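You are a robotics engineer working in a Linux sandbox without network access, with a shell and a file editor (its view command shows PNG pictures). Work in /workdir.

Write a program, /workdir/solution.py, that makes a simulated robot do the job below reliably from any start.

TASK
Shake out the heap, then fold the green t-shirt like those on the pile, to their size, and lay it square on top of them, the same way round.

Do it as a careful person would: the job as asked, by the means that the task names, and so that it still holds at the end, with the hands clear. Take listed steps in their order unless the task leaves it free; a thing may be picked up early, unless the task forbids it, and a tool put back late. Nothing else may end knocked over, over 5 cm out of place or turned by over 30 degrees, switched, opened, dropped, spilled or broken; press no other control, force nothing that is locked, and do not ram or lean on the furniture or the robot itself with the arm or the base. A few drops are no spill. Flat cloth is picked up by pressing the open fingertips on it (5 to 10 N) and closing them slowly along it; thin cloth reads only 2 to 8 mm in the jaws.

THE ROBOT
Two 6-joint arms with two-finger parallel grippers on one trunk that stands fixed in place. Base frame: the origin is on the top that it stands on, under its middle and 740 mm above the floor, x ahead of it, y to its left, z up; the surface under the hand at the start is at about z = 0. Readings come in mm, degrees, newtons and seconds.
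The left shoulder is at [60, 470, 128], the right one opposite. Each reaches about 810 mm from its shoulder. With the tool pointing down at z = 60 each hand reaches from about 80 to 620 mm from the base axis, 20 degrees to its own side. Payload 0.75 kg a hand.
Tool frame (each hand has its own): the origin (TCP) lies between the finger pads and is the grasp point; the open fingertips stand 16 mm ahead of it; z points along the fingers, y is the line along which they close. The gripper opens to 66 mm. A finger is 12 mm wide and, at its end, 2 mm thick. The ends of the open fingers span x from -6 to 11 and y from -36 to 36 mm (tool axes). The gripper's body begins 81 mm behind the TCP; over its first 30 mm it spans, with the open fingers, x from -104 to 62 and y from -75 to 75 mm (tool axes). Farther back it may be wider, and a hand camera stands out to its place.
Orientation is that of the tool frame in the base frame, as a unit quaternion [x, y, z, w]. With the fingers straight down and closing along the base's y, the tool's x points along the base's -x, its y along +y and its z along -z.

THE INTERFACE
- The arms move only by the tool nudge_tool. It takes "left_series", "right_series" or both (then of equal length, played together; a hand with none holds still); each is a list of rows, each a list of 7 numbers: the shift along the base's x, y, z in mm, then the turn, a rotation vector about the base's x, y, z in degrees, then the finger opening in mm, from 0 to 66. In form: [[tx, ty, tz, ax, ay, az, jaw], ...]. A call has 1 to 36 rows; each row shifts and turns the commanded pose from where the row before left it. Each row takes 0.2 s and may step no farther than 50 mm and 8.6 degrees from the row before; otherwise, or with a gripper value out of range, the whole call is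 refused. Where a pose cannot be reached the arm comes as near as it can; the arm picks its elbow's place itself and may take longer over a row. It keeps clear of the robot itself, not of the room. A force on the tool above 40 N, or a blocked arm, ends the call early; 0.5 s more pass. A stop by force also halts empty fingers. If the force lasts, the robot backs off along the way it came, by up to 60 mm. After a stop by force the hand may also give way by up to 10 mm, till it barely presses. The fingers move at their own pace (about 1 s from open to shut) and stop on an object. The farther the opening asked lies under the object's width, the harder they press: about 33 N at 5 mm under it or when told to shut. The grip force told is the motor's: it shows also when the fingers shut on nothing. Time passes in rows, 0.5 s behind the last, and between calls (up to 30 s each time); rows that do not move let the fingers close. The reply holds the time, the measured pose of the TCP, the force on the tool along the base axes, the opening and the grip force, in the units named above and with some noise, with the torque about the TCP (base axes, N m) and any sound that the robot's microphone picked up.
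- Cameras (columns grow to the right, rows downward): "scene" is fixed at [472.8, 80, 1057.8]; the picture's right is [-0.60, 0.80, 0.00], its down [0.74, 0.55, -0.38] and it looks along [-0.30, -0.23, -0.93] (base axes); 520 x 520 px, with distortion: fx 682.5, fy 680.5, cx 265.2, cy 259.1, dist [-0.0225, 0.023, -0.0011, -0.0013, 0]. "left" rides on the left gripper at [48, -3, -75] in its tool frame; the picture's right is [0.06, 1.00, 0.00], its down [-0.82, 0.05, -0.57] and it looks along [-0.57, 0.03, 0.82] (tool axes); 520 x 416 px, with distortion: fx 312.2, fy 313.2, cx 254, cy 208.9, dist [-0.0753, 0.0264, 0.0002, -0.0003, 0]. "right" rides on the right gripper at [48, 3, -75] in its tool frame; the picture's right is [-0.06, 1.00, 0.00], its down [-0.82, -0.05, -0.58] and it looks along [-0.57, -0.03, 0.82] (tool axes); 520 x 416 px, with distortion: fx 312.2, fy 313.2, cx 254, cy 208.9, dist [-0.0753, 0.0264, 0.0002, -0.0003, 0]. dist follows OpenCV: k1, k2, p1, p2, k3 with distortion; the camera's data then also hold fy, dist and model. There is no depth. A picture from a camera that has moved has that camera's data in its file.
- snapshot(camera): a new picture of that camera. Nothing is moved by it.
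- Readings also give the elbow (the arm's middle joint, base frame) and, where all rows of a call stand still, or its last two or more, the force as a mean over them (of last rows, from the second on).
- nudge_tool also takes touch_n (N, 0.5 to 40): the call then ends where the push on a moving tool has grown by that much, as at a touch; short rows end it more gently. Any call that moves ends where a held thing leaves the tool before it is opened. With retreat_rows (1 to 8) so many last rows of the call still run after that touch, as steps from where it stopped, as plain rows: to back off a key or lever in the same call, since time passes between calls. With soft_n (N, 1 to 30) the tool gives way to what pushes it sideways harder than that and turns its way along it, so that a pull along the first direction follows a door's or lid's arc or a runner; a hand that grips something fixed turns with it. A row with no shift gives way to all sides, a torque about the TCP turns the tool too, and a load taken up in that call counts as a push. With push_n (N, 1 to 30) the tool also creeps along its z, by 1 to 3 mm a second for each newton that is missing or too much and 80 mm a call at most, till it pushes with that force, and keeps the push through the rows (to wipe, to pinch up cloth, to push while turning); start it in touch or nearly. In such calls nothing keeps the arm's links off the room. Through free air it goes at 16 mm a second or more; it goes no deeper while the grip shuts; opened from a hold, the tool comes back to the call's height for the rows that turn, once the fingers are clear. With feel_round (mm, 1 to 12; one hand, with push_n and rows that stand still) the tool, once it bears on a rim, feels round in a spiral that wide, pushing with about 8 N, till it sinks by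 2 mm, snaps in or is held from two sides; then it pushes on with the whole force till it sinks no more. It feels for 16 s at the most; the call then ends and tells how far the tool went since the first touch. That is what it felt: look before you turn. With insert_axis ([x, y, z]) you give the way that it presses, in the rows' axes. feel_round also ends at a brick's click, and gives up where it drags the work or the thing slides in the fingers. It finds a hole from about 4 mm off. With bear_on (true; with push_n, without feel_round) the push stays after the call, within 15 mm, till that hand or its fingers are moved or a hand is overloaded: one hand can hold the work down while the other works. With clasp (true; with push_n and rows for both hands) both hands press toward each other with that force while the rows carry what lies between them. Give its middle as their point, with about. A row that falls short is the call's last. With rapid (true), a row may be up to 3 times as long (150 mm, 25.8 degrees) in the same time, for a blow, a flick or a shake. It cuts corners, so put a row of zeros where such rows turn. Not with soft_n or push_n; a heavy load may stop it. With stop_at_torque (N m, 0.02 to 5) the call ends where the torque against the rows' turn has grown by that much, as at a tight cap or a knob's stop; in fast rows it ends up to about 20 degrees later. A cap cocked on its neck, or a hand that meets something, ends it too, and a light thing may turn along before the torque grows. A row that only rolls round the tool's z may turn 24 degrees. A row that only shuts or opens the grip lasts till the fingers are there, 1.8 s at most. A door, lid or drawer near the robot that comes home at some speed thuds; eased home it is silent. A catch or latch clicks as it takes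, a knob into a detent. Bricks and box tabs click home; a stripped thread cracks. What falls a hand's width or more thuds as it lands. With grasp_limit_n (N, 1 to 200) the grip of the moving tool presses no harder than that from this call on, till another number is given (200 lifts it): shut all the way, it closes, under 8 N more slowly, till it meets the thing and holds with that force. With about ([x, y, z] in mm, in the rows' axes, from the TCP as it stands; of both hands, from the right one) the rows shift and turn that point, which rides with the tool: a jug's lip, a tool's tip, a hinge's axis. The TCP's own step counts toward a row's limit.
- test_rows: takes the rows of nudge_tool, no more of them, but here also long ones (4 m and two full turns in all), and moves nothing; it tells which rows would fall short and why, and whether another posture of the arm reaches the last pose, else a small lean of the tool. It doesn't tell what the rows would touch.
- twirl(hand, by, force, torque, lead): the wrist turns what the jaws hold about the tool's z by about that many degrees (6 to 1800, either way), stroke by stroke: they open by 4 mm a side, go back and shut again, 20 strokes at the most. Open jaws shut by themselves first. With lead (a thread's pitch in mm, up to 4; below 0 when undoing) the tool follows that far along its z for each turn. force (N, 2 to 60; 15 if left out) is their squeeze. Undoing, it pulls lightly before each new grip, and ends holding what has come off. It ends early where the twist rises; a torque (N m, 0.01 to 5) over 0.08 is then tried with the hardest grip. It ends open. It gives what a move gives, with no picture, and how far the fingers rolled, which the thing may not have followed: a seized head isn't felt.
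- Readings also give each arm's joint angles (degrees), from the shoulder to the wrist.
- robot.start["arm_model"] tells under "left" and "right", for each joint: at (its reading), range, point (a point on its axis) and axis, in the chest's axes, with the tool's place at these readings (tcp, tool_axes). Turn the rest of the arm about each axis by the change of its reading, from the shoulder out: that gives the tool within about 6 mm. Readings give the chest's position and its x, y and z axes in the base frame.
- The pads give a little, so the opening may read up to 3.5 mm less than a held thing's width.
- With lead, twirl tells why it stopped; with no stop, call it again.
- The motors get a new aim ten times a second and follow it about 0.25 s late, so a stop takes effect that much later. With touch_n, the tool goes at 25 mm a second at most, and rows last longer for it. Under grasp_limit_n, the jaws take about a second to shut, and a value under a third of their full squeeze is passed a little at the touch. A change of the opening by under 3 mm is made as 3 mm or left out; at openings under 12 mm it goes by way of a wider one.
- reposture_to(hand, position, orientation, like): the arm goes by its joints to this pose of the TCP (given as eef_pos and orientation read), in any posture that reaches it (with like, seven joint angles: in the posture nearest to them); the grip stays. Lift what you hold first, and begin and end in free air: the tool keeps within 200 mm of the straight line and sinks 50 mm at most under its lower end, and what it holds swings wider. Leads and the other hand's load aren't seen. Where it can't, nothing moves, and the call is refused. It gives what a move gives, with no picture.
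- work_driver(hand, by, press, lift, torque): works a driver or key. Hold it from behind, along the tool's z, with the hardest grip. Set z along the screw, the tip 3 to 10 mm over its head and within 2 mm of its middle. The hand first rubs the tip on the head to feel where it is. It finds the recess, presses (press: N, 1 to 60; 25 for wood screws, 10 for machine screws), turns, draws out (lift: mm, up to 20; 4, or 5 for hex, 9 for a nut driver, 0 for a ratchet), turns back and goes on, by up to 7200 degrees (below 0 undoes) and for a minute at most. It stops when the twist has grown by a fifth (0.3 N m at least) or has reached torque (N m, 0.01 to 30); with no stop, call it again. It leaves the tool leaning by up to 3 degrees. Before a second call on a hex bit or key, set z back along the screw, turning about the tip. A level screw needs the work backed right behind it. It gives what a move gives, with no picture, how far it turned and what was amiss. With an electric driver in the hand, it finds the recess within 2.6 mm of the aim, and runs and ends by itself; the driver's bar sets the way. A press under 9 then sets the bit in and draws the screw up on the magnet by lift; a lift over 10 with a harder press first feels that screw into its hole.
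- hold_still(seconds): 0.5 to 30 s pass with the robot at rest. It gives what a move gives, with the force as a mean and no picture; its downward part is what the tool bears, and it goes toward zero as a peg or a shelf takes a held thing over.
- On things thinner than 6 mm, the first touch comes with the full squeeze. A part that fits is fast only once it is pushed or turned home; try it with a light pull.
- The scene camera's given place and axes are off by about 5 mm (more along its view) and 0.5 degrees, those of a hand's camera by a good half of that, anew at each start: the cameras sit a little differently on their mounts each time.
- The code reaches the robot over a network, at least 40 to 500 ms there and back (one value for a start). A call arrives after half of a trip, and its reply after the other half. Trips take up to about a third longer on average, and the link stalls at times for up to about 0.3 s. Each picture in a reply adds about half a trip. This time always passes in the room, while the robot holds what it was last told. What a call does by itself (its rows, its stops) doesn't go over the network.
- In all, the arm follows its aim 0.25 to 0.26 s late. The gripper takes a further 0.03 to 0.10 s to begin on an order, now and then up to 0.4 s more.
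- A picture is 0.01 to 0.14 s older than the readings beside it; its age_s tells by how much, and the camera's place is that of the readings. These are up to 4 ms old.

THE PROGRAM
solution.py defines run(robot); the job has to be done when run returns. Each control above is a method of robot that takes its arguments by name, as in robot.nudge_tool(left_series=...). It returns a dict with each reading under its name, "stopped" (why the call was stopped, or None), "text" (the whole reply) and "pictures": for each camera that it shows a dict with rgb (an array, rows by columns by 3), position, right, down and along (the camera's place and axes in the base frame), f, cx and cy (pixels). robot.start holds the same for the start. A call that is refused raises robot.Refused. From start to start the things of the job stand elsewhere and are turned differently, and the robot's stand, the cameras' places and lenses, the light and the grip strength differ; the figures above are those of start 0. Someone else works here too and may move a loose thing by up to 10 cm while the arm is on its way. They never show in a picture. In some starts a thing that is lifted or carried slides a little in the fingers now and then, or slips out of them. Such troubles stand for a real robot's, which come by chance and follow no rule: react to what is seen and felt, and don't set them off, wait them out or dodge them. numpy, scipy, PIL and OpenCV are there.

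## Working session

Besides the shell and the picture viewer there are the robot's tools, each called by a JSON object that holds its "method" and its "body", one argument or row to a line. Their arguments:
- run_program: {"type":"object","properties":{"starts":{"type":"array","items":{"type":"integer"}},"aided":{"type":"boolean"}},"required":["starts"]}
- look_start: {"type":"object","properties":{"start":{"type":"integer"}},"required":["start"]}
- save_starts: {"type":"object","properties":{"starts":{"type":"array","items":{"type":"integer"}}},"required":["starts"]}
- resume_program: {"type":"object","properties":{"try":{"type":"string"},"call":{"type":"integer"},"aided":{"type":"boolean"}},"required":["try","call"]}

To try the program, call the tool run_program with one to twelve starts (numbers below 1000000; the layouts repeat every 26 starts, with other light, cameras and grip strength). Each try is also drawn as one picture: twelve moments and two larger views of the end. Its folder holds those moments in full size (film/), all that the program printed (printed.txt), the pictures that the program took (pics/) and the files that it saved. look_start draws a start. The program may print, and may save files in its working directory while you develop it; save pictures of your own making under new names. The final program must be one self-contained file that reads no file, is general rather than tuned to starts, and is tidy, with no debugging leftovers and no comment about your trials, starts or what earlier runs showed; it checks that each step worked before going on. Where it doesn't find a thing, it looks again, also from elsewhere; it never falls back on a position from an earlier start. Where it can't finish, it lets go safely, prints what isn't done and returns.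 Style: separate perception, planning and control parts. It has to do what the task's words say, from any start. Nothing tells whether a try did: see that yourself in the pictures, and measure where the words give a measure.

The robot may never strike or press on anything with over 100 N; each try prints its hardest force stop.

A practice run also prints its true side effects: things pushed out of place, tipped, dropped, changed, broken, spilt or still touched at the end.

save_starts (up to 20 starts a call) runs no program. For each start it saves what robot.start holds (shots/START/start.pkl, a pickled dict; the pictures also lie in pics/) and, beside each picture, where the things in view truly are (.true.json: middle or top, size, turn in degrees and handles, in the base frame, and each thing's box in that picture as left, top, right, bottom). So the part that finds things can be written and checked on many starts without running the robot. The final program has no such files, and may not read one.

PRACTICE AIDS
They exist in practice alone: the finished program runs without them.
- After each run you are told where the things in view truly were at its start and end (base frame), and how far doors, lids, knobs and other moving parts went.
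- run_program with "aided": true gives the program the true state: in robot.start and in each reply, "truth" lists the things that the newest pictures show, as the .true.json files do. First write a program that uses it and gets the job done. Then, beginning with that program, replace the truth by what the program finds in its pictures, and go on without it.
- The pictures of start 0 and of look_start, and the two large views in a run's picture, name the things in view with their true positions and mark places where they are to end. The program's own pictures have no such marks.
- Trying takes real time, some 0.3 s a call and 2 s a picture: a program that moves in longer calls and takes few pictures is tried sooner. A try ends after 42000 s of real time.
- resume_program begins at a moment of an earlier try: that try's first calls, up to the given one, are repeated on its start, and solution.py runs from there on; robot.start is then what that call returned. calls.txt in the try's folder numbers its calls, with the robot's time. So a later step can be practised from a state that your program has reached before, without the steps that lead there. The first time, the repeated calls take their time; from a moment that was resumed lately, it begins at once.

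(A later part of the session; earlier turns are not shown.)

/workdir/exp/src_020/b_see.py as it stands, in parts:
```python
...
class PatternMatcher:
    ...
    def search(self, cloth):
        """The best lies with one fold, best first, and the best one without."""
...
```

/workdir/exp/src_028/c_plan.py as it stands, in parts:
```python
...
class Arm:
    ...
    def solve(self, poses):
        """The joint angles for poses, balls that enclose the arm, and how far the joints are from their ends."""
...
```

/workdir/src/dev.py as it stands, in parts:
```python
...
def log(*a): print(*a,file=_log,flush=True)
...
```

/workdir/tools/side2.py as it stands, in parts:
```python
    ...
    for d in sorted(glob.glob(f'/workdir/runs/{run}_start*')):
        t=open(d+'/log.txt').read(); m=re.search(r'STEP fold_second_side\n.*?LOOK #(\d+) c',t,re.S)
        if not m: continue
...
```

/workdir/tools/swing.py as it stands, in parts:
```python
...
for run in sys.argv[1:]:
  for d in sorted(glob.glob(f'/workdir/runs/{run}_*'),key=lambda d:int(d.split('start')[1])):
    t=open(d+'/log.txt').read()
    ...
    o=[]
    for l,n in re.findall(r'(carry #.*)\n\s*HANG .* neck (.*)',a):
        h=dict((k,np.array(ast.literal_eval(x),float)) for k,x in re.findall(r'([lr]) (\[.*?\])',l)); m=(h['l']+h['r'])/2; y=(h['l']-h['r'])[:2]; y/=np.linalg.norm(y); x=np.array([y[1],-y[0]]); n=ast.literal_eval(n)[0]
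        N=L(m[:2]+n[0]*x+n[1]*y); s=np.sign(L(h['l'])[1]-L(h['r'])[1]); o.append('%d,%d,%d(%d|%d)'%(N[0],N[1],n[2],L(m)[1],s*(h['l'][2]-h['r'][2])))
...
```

```bash
cd /workdir/tools; export OMP_NUM_THREADS=1; cat > lag.py <<'E'
import sys,glob,re,ast,numpy as np
G={}; exec(''.join(open(f'/workdir/src/{f}.py').read() for f in('a_base','b_see','c_plan')),G)
for run in sys.argv[1:]:
  for d in sorted(glob.glob(f'/workdir/runs/{run}_*'),key=lambda d:int(d.split('start')[1])):
    t=open(d+'/log.txt').read()
    if 'TOP #' not in t or 'HANG' not in t: continue
    a=t.split('TOP #',1)[0]; s=int(d.split('start')[1]); far='l' if s%26 in(1,7,8,15,19,21) else 'r'; R={'l':[],'r':[]}
    for l in re.findall(r'(carry #.*)\n\s*HANG',a):
        for k,p,c in re.findall(r'([lr]) (\[.*?\]) c(\[.*?\])',l): R[k].append(ast.literal_eval(p)+ast.literal_eval(c))
    F=np.array(R[far]); N=np.array(R['lr'.replace(far,'')]); J=G['Arm']([60,470 if far=='l' else -470,128]).solve(F[:,3:])[0]
    print(str(s).rjust(5),far,F[:,5]-F[:,2],'near',N[:,5]-N[:,2],'dlift',np.diff(J[:5,1]).round(1),'delb',np.diff(J[:5,2]).round(1),'roll',F[:5,7])
E
python lag.py 028 030 | sed 's/  */ /g'
```

```text
 2 r [11 17 13 18 12 17 15] near [ 5 5 4 4 7 9 10] dlift [ 2.3 -0.1 4.4 0.4] delb [-4. 3.8 -4.1 5.4] roll [36 24 24 12 0]
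 8 l [14 26 26 26 11 10 8] near [4 8 4 3 3 4 1] dlift [-1.1 -0.7 -0.4 1.2] delb [3.8 5.5 5.2 7.7] roll [-12 -12 -24 -24 -36]
 13 r [13 12 14 15 20 20 20] near [7 4 4 4 5 6 8] dlift [1. 1. 2.2 4.7] delb [ 0.9 3. 0.5 -2. ] roll [ 0 -12 -12 -12 -12]
 21 l [10 11 10 13 8 14 13] near [1 0 1 1 1 0 1] dlift [-0.2 1.6 0.1 1.4] delb [3.3 2.4 4.6 4.1] roll [ 0 0 12 12 12]
 27 l [15 19 33 30 30 15 13] near [ 1 1 1 2 0 -1 0] dlift [ 3. -3. -0.8 -0.9] delb [-4.8 9.2 3.4 8.6] roll [-24 -12 -12 0 12]
 28 r [17 22 28 18 12 18 16] near [5 6 4 7 8 7 8] dlift [-0.7 -0.3 3.4 1.2] delb [ 3. 4. -4. 6.5] roll [24 24 24 12 0]
 33 l [20 21 14 24 34 19 10] near [4 4 6 6 7 2 4] dlift [ 1.5 0.9 -0.7 -1.3] delb [-4.9 0.6 5.4 7.1] roll [-48 -36 -24 -12 0]
 118 r [18 18 14 12 16 19 16] near [0 0 3 0 3 5 5] dlift [-0.2 0.6 2.5 4.1] delb [ 1.7 3.5 1.2 -0.1] roll [12 12 12 12 12]
 583 r [13 16 15 10 10 14 13] near [ 1 -1 -2 -1 2 5 5] dlift [0.6 0.1 1.2 3.2] delb [-0.4 2.6 2.4 2. ] roll [ 36 24 12 0 -12]
 1171 l [16 20 23 19 24 14 7] near [3 2 2 2 2 2 4] dlift [-0.9 0.1 0.3 -0.4] delb [3.3 2.1 3.2 8.4] roll [ 24 24 12 0 -12]
 3569 l [20 25 31 30 32 9 7] near [8 9 9 9 9 6 6] dlift [-0.8 -0.3 -0.2 -1.1] delb [2.4 1. 1.7 7.4] roll [-48 -48 -36 -24 -12]
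 6369 r [10 12 15 21 21 23 19] near [ 1 0 2 -1 1 6 6] dlift [ 0.6 2.5 -0.5 3.3] delb [ 1.3 0.1 -1. -0.3] roll [ 12 0 -12 -24 -24]
 6556 r [13 14 10 11 19 20 20] near [2 1 4 2 1 6 7] dlift [-0.2 1.8 3.4 5.6] delb [ 2.8 1.1 -0.1 -2.9] roll [24 24 24 24 24]
 7722 r [11 12 11 13 19 20 19] near [3 3 1 1 6 6 7] dlift [1.9 1.5 3. 4.4] delb [ 0. 1.7 -0.2 -1.4] roll [ 0 -12 -12 -12 -12]
 7928 r [11 18 12 18 12 16 13] near [ 6 4 3 4 9 9 10] dlift [1.8 0.6 3.9 0.6] delb [-2.8 2.3 -2.6 4.5] roll [36 24 24 12 0]
 8940 r [11 17 21 18 10 18 18] near [1 2 1 1 5 7 8] dlift [ 1.9 -0.5 1.6 3.3] delb [-0.5 -1.3 0.9 1.5] roll [ 0 -12 -24 -24 -24]
10212 r [20 21 33 14 11 20 22] near [2 3 1 0 2 4 5] dlift [ 2.6 -4.6 2.2 4.7] delb [-4. 13.6 -0.1 1.6] roll [ 12 0 -12 -24 -24]
10250 r [11 10 11 18 17 16 15] near [5 3 2 5 4 7 6] dlift [0.2 2.3 3.4 6.7] delb [ 2.6 0.9 -1.2 -6. ] roll [24 24 24 24 24]
```

```bash
cd /workdir/tools; export OMP_NUM_THREADS=1; cat > edge.py <<'E'
import sys,glob,re,ast,numpy as np
ev=ast.literal_eval; A=[]
for run in sys.argv[1:]:
  for d in sorted(glob.glob(f'/workdir/runs/{run}_*'),key=lambda d:int(d.split('start')[1])):
    t=open(d+'/log.txt').read()
    if 'TOP #' not in t or 'HANG' not in t: continue
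    a,b=t.split('TOP #',1); z=min(ev(n)[0][2] for n in re.findall(r'HANG .* neck (.*)',a)[-7:]); m=re.search(r'over (\[.*?\]) (\[.*?\]) fill (\S+)',b); o,p=ev(m[1]),ev(m[2]); W=re.findall(r'WIDTHS (.*)',a)
    H=np.array(ev(re.findall(r'HANG (.*) own',a)[-7:][1])); s=int(d.split('start')[1])
    A.append((z,run,s,'B' if s%26 in(1,7,8,15,19,21) else 'A','wide',o[1]+p[1],'strip',W and max(ev(W[-1])[-2:]),'hangw',int(np.ptp(H[:,1])),'long',o[0]+p[0],'fill',m[3],'top',re.search(r'top (\S+)',b)[1]))
for a in sorted(A): print(*a)
E
python edge.py 026 028 030
```

```text
10 026 14 A wide 29 strip 179 hangw 185 long 5 fill 0.88 top 88.0
10 030 118 A wide 16 strip 173 hangw 163 long 14 fill 0.90 top 92.0
10 030 3569 B wide 38 strip 194 hangw 194 long 6 fill 0.83 top 95.0
10 030 6556 A wide 11 strip 169 hangw 151 long 9 fill 0.87 top 96.0
10 030 7928 A wide 36 strip 180 hangw 170 long 7 fill 0.85 top 91.0
10 030 8940 A wide 20 strip 154 hangw 180 long 8 fill 0.86 top 97.0
13 026 6 A wide 22 strip 162 hangw 172 long 14 fill 0.87 top 86.0
13 030 10250 A wide 27 strip 179 hangw 173 long 5 fill 0.89 top 90.0
17 026 13 A wide 13 strip 170 hangw 152 long 25 fill 0.87 top 101.0
18 030 1171 B wide 36 strip 209 hangw 193 long 35 fill 0.84 top 97.0
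19 026 10 A wide 19 strip 166 hangw 156 long -3 fill 0.86 top 91.0
36 028 27 B wide 30 strip 186 hangw 160 long 23 fill 0.85 top 94.0
37 030 6369 A wide 15 strip 180 hangw 167 long 2 fill 0.87 top 95.0
37 030 10212 A wide 27 strip 156 hangw 172 long 9 fill 0.83 top 96.0
38 028 28 A wide 17 strip 168 hangw 161 long 34 fill 0.85 top 95.0
42 026 24 A wide 26 strip 174 hangw 176 long 2 fill 0.87 top 95.0
48 026 22 A wide 26 strip 174 hangw 186 long 8 fill 0.85 top 92.0
49 028 2 A wide 13 strip 176 hangw 163 long 12 fill 0.87 top 98.0
49 030 583 A wide 0 strip 170 hangw 164 long -10 fill 0.90 top 92.0
50 028 8 B wide 36 strip 190 hangw 209 long 8 fill 0.87 top 95.0
51 026 9 A wide 18 strip 166 hangw 139 long 7 fill 0.85 top 92.0
51 026 15 B wide 42 strip 200 hangw 164 long 30 fill 0.83 top 90.0
51 026 21 B wide 48 strip 176 hangw 202 long 30 fill 0.80 top 93.0
51 026 23 A wide 11 strip 176 hangw 172 long -2 fill 0.91 top 93.0
51 028 13 A wide 14 strip 192 hangw 156 long 10 fill 0.85 top 101.0
51 028 21 B wide 29 strip 174 hangw 166 long 20 fill 0.84 top 99.0
51 028 33 B wide 17 strip 180 hangw 169 long 6 fill 0.91 top 90.0
51 030 7722 A wide 15 strip 178 hangw 151 long -2 fill 0.91 top 92.0
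```

```bash
cd /workdir && wc -l src/*.py && cat src/a_base.py src/b_see.py
```

```text
   98 src/a_base.py
  333 src/b_see.py
  324 src/c_plan.py
  172 src/c_ways.py
  203 src/d_move.py
  133 src/dev.py
  492 src/e_task.py
 1755 total
"""Shakes out a t-shirt, folds it like those on the pile and lays it on top of them.

Lengths are in mm and angles in degrees, in the robot's base frame.
"""
import copy
import itertools
import re
from contextlib import suppress
from dataclasses import dataclass, replace
from functools import cache

import cv2
import numpy as np
from scipy.ndimage import map_coordinates
from scipy.optimize import least_squares
from scipy.spatial.transform import Rotation

HANDS = ("left", "right")
SIDE = {"left": 1, "right": -1}

# The flat shirt, measured from the star on its print to the tips of its collar, its shoulders and its sleeves' tips.
COLLAR_AHEAD, COLLAR_ASIDE, SHOULDER_AHEAD, SLEEVE_OUT = 82, 54, 62, 232
HEM_WIDTH, BODY_WIDTH, DIAGONAL = 304, 310, 500
PILE_TOP = 50.0


class Setback(Exception):
    """A step did not work; the job goes on from a new look."""


class GiveUp(Exception):
    """The job cannot be finished."""


# ----------------------------------------------------------------------------- geometry

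def norm(v):
    return np.linalg.norm(v, axis=-1)


def unit(v):
    return np.asarray(v, float) / max(norm(v), 1e-9)


def direction(angle):
    return np.stack([np.cos(np.radians(angle)), np.sin(np.radians(angle))], -1)


def heading(v):
    return np.degrees(np.arctan2(v[1], v[0]))


def wrap(angle):
    return (angle + 180) % 360 - 180


def at(xy, z):
    """Points on the table's plan, given a height."""
    xy = np.asarray(xy, float)[..., :2]
    return np.concatenate([xy, np.broadcast_to(z, xy.shape[:-1])[..., None]], -1)


class Frame:
    """Plane coordinates: along an axis, and to the left of it."""

    def __init__(self, origin, angle):
        self.origin, self.angle = np.asarray(origin, float), float(angle)
        self.along, self.across = self.axes = direction(np.array([angle, angle + 90]))

    def world(self, local):
        return self.origin + np.asarray(local, float) @ self.axes

    def local(self, world):
        return (np.asarray(world, float) - self.origin) @ self.axes.T

    def moved(self, shift, turn=0.0):
        other = copy.copy(self)
        Frame.__init__(other, self.origin + shift, self.angle + turn)
        return other


class Box(Frame):
    """The smallest rectangle round some points; its axis is the one nearest to the given angle."""

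    def __init__(self, points, angle):
        found = cv2.minAreaRect(np.asarray(points, np.float32))[2]
        super().__init__((0, 0), angle + (found - angle + 45) % 90 - 45)
        local = self.local(points)
        self.origin, self.size = self.world((local.min(0) + local.max(0)) / 2), np.ptp(local, axis=0)

    def corners(self, margin=0):
        return self.world(np.array([(1, 1), (-1, 1), (-1, -1), (1, -1)]) * (self.size / 2 + margin))

    def grid(self, margin=0, count=7):
        """Points spread evenly over the rectangle."""
        steps = np.linspace(-1, 1, count)
        return self.world(np.array(list(itertools.product(steps, steps))) * (self.size / 2 + margin))

# ----------------------------------------------------------------------------- perception

CELL = 2.0
MAP_CORNER = np.array([-160.0, -560.0])
MAP_POINTS = MAP_CORNER + CELL * np.stack(np.meshgrid(np.arange(400), np.arange(560)), -1)


def disc(radius):
    size = 2 * int(round(radius / CELL)) + 1
    return cv2.getStructuringElement(cv2.MORPH_ELLIPSE, (size, size))


def grow(mask, radius):
    """Widens a map region, or shrinks it for a negative radius."""
    operation = cv2.dilate if radius > 0 else cv2.erode
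    return operation(mask.astype(np.uint8), disc(abs(radius))) > 0


def area(mask):
    return mask.sum() * CELL ** 2


def regions(mask, least):
    """The connected parts of a map region that have at least this area, largest first."""
    _, labels, stats, _ = cv2.connectedComponentsWithStats(mask.astype(np.uint8))
    sizes = stats[1:, cv2.CC_STAT_AREA] * CELL ** 2
    return [labels == i + 1 for i in np.argsort(-sizes) if sizes[i] >= least]


def outline_of(mask):
    contours, _ = cv2.findContours(mask.astype(np.uint8), cv2.RETR_EXTERNAL, cv2.CHAIN_APPROX_NONE)
    return MAP_CORNER + CELL * max(contours, key=cv2.contourArea)[:, 0]


def region_of(polygon):
    mask = np.zeros(MAP_POINTS.shape[:2], np.uint8)
    cv2.fillPoly(mask, [np.round((polygon - MAP_CORNER) / CELL).astype(np.int32)], 1)
    return mask > 0


def sample(layer, points):
    cells = (np.asarray(points, float).reshape(-1, 2) - MAP_CORNER) / CELL
    return map_coordinates(layer.astype(np.float32, copy=False), cells.T[::-1], order=1, mode="nearest")


def is_green(rgb):
    r, g, b = np.moveaxis(rgb.astype(np.float32), -1, 0)
    rest = (r + b) / 2
    return ((g - rest) > 0.11 * (g + rest + 15)) & (g > r)


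def yellowness(rgb):
    r, g, b = np.moveaxis(rgb.astype(np.float32), -1, 0)
    return (np.minimum(r, g) - b) / (r + g + b + 30)


def behind_fingers(u, v):
    """Whether the open fingers hide these normalised points of a hand camera's picture."""
    return (v > -0.29 + 0.28 * (abs(u) - 0.3)) & (abs(u) > 0.26 + 0.26 * (v + 0.25))


class Camera:
    """A picture and where it was taken from."""

    def __init__(self, picture, on_hand):
        self.rgb, self.on_hand = np.asarray(picture["rgb"]), on_hand
        self.position = np.array(picture["position"], float)
        self.axes = np.array([picture[k] for k in ("right", "down", "along")], float)
        self.focal = np.array([picture["f"], picture.get("fy", picture["f"])], float)
        self.centre = np.array([picture["cx"], picture["cy"]], float)
        self.distortion = np.array(picture.get("dist", [0] * 5), float)

    def top_view(self, height):
        """The picture laid on the map at this height, and which cells it shows."""
        local = (at(MAP_POINTS, height) - self.position) @ self.axes.T
        depth = np.maximum(local[..., 2], 1e-3)
        u, v = np.clip(local[..., 0] / depth, -2, 2), np.clip(local[..., 1] / depth, -2, 2)
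        k1, k2, p1, p2, k3 = self.distortion
        r2 = u * u + v * v
        gain = 1 + r2 * (k1 + r2 * (k2 + r2 * k3))
        bent = np.stack([u * gain + 2 * p1 * u * v + p2 * (r2 + 2 * u * u),
                         v * gain + 2 * p2 * u * v + p1 * (r2 + 2 * v * v)], -1)
        pixels = (self.centre + self.focal * bent).astype(np.float32)
        shown = ((pixels > 1) & (pixels < np.array(self.rgb.shape[1::-1]) - 2)).all(-1) & (r2 < 2)
        if self.on_hand:
            shown &= ~behind_fingers(u, v) & (norm(MAP_POINTS - self.position[:2]) < 2 * (self.position[2] - height))
        return cv2.remap(self.rgb, pixels, None, cv2.INTER_LINEAR), shown

    def cloth_edge_rays(self):
        """Directions to points on the edges of green cloth."""
        green = is_green(cv2.GaussianBlur(self.rgb, (0, 0), 1.2)).astype(np.uint8)
        green = cv2.morphologyEx(cv2.morphologyEx(green, cv2.MORPH_OPEN, np.ones((3, 3))), cv2.MORPH_CLOSE, np.ones((9, 9)))
        contours, _ = cv2.findContours(green, cv2.RETR_LIST, cv2.CHAIN_APPROX_NONE)
        pixels = np.vstack([np.zeros((1, 2))] + [c[::3, 0] for c in contours if cv2.contourArea(c) > 1500])
        matrix = np.array([[self.focal[0], 0, self.centre[0]], [0, self.focal[1], self.centre[1]], [0, 0, 1]])
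        flat = cv2.undistortPoints(pixels[:, None], matrix, self.distortion)[:, 0]
        inside = ((pixels > 5) & (pixels < np.array(self.rgb.shape[1::-1]) - 6)).all(-1)
        return at(flat[inside & ~behind_fingers(1.08 * flat[:, 0], flat[:, 1] + 0.02)], 1.0) @ self.axes


class TopView:
    """What pictures show of one level, on the map."""

    def __init__(self, camera, height=2.0):
        self.height = height
        self.rgb, shown = camera.top_view(height)
        self.green = grow(grow(is_green(self.rgb) & shown, -2), 2)
        light = self.rgb.mean(-1)
        bare = shown & ~self.green
        self.table_light = np.percentile(light[bare], 60) if bare.any() else 255.0
        self.seen = shown & ~grow(grow(bare & (light < 0.42 * self.table_light), -4), 6)

    def fill_from(self, other):
        new = other.seen & ~grow(self.seen, -6)
        self.rgb[new], self.green[new] = other.rgb[new], other.green[new]
        self.seen |= new

    def edge_distance(self):
        """Distance to the edge of the green, negative inside."""
        inside = self.green.astype(np.uint8)
        distance = cv2.distanceTransform(1 - inside, cv2.DIST_L2, 5) - cv2.distanceTransform(inside, cv2.DIST_L2, 5)
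        return cv2.GaussianBlur(np.clip(distance, -500, 500) * CELL, (0, 0), 1)


def find_star(view, within):
    """The middle of the print's yellow star, if it shows in this region."""
    yellow = cv2.GaussianBlur(yellowness(view.rgb), (0, 0), 1.5) * within
    return MAP_POINTS[regions(yellow > 0.7 * yellow.max(), 0)[0]].mean(0) if yellow.max() > 0.1 else None


class Cloth:
    """One green thing in a top view: its region, outline and print."""

    def __init__(self, view, green):
        self.view = view
        closed = region_of(outline_of(grow(grow(green, 34), -34)))
        self.print = np.zeros_like(green)
        light = view.rgb.mean(-1)
        for gap in regions(closed & ~green & view.seen, 500):
            rim = grow(gap, 4) & ~gap
            if green[rim].mean() > 0.68 and np.percentile(light[gap], 60) > 0.9 * view.table_light:
                self.print |= gap
        self.star = find_star(view, grow(closed, -6))
        self.outline = outline_of(green | grow(self.print, 2))
        self.mask = region_of(self.outline)
        self.centre = MAP_POINTS[self.mask].mean(0)
        self.hidden = MAP_POINTS[grow(self.mask, 8) & ~self.mask & ~view.seen]

    def extreme(self, towards, near=None, within=np.inf):
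        """The point of the outline that lies farthest in a direction, if need be near a place."""
        points = self.outline
        if near is not None:
            distance = norm(points - near)
            points = points[distance <= max(within, distance.min() + 10)]
        reach = points @ towards
        return points[reach > reach.max() - 1.5].mean(0)

    def collar(self, angle):
        """A frame between the tips of the collar, if they show about this way from the print's star."""
        frame = Frame(self.star, angle)
        for _ in range(2):
            left, right = (self.extreme(frame.along, frame.world((COLLAR_AHEAD, side * COLLAR_ASIDE)), 38) for side in (1, -1))
            middle = (left + right) / 2
            frame = Frame(self.star, heading(unit(middle - self.star) + direction(heading(left - right) - 90)))
        return Frame(middle, angle) if 85 < norm(left - right) < 128 and 52 < norm(middle - self.star) < 100 else None

    def end(self, frame, across, way):
        """Where a line beside the frame's axis leaves the cloth, ahead or behind."""
        local = frame.local(self.outline)
        miss = abs(local[:, 1] - across)
        return frame.world((way * (way * local[miss < miss.min() + 3, 0]).max(), across))

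    def long_edge(self, angle, side):
        """A frame on the line that touches this side of the cloth near both of its ends."""
        for _ in range(2):
            frame = Frame(self.centre, angle)
            along, across = frame.local(self.outline).T
            ends = [self.outline[np.argmax(np.where(zone, side * across, -np.inf))]
                    for zone in (along < along.min() + 110, along > along.max() - 130)]
            angle = heading(ends[1] - ends[0])
        return Frame(np.mean(ends, 0), angle)

    def inward(self, point, radius=36):
        """The direction from a point of the outline into the cloth."""
        nearby = MAP_POINTS[self.mask]
        return unit(nearby[norm(nearby - point) < radius].mean(0) - point)

    def tips(self):
        """The corners of the outline and how sharp they are (0 to 1)."""
        kernel = disc(22).astype(np.float32)
        cover = sample(cv2.filter2D(self.mask.astype(np.float32), -1, kernel / kernel.sum()), self.outline)
        found = []
        for i in np.argsort(cover):
            if cover[i] < 0.47 and all(norm(self.outline[i] - p) > 30 for p, _ in found):
                found.append((self.outline[i], min(1.0, (0.53 - cover[i]) / 0.25)))
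        return found

    def diagonal(self):
        """The two sharp corners that lie farthest apart, the left one first."""
        tips = self.tips() + [(self.extreme(towards), 0) for towards in direction(np.array([90, -90]))]
        pair = max(itertools.combinations(tips, 2), key=lambda p: norm(p[0][0] - p[1][0]) + 40 * (p[0][1] + p[1][1]))
        return sorted((point for point, _ in pair), key=lambda point: -point[1])

    def upward(self):
        """The direction in which the print's tree points to its star."""
        printed = MAP_POINTS[grow(self.mask, -4) & ~self.view.green & (norm(MAP_POINTS - self.star) < 40)]
        return unit((self.star - printed).sum(0))

    def sleeve_tips(self):
        """Two corners that lie like the sleeves' tips on both sides of the star, the left one first; or None."""
        if self.star is None:
            return None
        tips = [point for point, _ in self.tips() if -90 < norm(point - self.star) - SLEEVE_OUT < 35]
        pairs = [(a, b) for a, b in itertools.combinations(tips, 2)
                 if unit(a - self.star) @ unit(b - self.star) < -0.8 and abs(unit(a - b) @ self.upward()) < 0.5]
        pair = max(pairs, key=lambda p: norm(p[0] - p[1]), default=None)
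        return pair and sorted(pair, key=lambda point: -point[1])

    def hem(self, chest):
        """A frame on the middle of the hem, if that lies open and straight behind a frame on the chest."""
        left, right = (self.extreme(unit(side * chest.across - 1.3 * chest.along)) for side in (1, -1))
        hem = Frame((left + right) / 2, heading(left - right) - 90)
        ahead, aside = chest.local(hem.origin)
        fits = abs(norm(left - right) - HEM_WIDTH) < 35 and abs(aside) < 70 and ahead < -65
        return hem if fits and abs(hem.local(self.end(hem, 0, -1))[0]) < 25 else None

    def tee(self):
        """The sleeves' tips, the left one first, and a frame on the hem, if the outline is that of a T; or None."""
        if area(self.mask) < 56000:
            return None
        tips = sorted((point for point, _ in self.tips()), key=lambda point: -point[1])
        for left, right in sorted(itertools.combinations(tips, 2), key=lambda pair: -norm(pair[0] - pair[1])):
            for turn in (-90, 90) if abs(norm(left - right) - 2 * SLEEVE_OUT + 10) < 45 else ():
                chest = Frame((left + right) / 2, heading(left - right) + turn)
                hem = self.hem(chest)
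                if hem and abs(wrap(hem.angle - chest.angle)) < 15 and abs(hem.local(chest.origin)[1]) < 35:
                    return (left, right), hem
        return None

    def ends(self):
        """Frames on the middle of the hem and of the collar, if both lie open between the spread sleeves; or None."""
        across = np.subtract(*self.sleeve_tips())
        chest = Frame(self.star, heading(self.upward() - unit(across) * (unit(across) @ self.upward())))
        hem, collar = self.hem(chest), self.collar(chest.angle)
        if hem and collar and norm(across) > 400:
            low, high = sorted(chest.local(self.end(chest, aside, 1))[0] for aside in (95, -95))
            if 26 < low < chest.local(collar.origin)[0] - 6 and high < 76:
                return hem, collar
        return None


def printed_things(camera, height):
    """The green things with a print on top that a picture shows."""
    view = TopView(camera, height)
    return [cloth for cloth in (Cloth(view, green) for green in regions(view.green, 8000)) if area(cloth.print) > 1800]


class Fit:
    """How a folded shirt lies on the box of the bare pile, seen from above together with that."""

    def __init__(self, top, box):
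        local, half = box.local(top.outline), box.size / 2 + 4
        sides = np.hstack([local, -local]).T
        jutting = np.maximum(sides.max(1).reshape(2, 2) - half, 0)
        self.poking = (sides.max(1) - np.percentile(sides, 90, axis=1)).max()
        self.folded = (top.star is not None and area(top.print) > 2500 and top.upward() @ box.along > 0.8
                       and area(top.mask) > 0.76 * Box(top.outline, 0).size.prod())
        self.square = (self.folded and norm(box.local(top.star) - (half[0] - COLLAR_AHEAD, 0)) < 36
                       and jutting.max() < 22 and jutting.sum(0).max() < 32 and self.poking < 17)
        self.shift = (jutting[0] - jutting[1]) * 0.7 if self.folded else np.zeros(2)


def local_offset(camera, view, focus, expected):
    """Where the view has the cloth's edges near the focus less where a hand camera has them, and how many agree."""
    rays = camera.cloth_edge_rays()
    rays = rays[rays[:, 2] < -0.5 * norm(rays)]
    points = (camera.position + rays * ((view.height - camera.position[2]) / rays[:, 2:]))[:, :2] + expected
    points = points[sample(grow(view.seen, -4), points) > 0.5]
    distance = norm(points - focus)
    if np.count_nonzero(distance < 90) < 8:
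        return expected, 0.0
    weight = np.exp(-((distance - distance.min()) / max(32, 1.2 * distance.min())) ** 2)
    weight /= weight.sum()
    shifts = np.array(list(itertools.product(np.arange(-39, 40, 1.5), repeat=2)))
    errors = abs(sample(view.edge_distance(), points + shifts[:, None]).reshape(len(shifts), -1))
    best = np.argmin(np.log1p((errors / 2.5) ** 2) @ weight + (norm(shifts) / 26) ** 2)
    return expected + shifts[best], (errors[best] < 5) @ weight


def register(camera, tip, view, focus):
    """Corrects a hand camera's pose so that the cloth's edges in its picture match the view.

    Returns where the fingertips are on the map less where they are read, and the share of the
    edges near the focus that agree.
    """
    rays = camera.cloth_edge_rays()
    rays = rays[rays[:, 2] < -0.45 * norm(rays)]
    distance, seen = view.edge_distance(), grow(view.seen, -8)

    def pose(change):
        turn = Rotation.from_rotvec(change[3:], degrees=True).as_matrix()
        return tip + change[:3] + turn @ (camera.position - tip), turn

    def ground(change, rays):
        position, turn = pose(change)
        turned = rays @ turn.T
        return (position + turned * ((view.height - position[2]) / turned[:, 2:]))[:, :2]

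    points = ground(np.zeros(6), rays)
    scope = max(170.0, camera.position[2])
    usable = (norm(points - focus) < scope) & (sample(seen, points) > 0.5)
    rays, points = rays[usable], points[usable]
    if len(rays) < 12:
        return None, 0.0
    weight = np.exp(-norm(points - focus) / (0.4 * scope)) + 0.05
    weight *= 60 / weight.sum()
    spread = np.array([14, 14, 5, 3.5, 3.5, 3.5])

    def misfit(change):
        error = sample(distance, ground(change, rays)) / 2.5
        return np.r_[np.sign(error) * np.sqrt(weight * np.log1p(error ** 2)), change / spread]

    shifts = np.array(list(itertools.product(range(-36, 37, 4), repeat=2)), float)
    errors = sample(distance, points + shifts[:, None]).reshape(len(shifts), -1)
    coarse = np.minimum(abs(errors), 14) @ weight + 0.04 * norm(shifts) ** 2
    starts = [np.zeros(6), np.r_[shifts[np.argmin(coarse)], 0, 0, 0, 0]]
    best = min((least_squares(misfit, s + 0.01, x_scale=spread, diff_step=None, max_nfev=40) for s in starts),
               key=lambda result: result.cost).x
    agreement = (abs(sample(distance, ground(best, rays))) < 6) @ weight / weight.sum()
    camera.position, turn = pose(best)
    camera.axes = camera.axes @ turn.T
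    return best[:3], agreement
```

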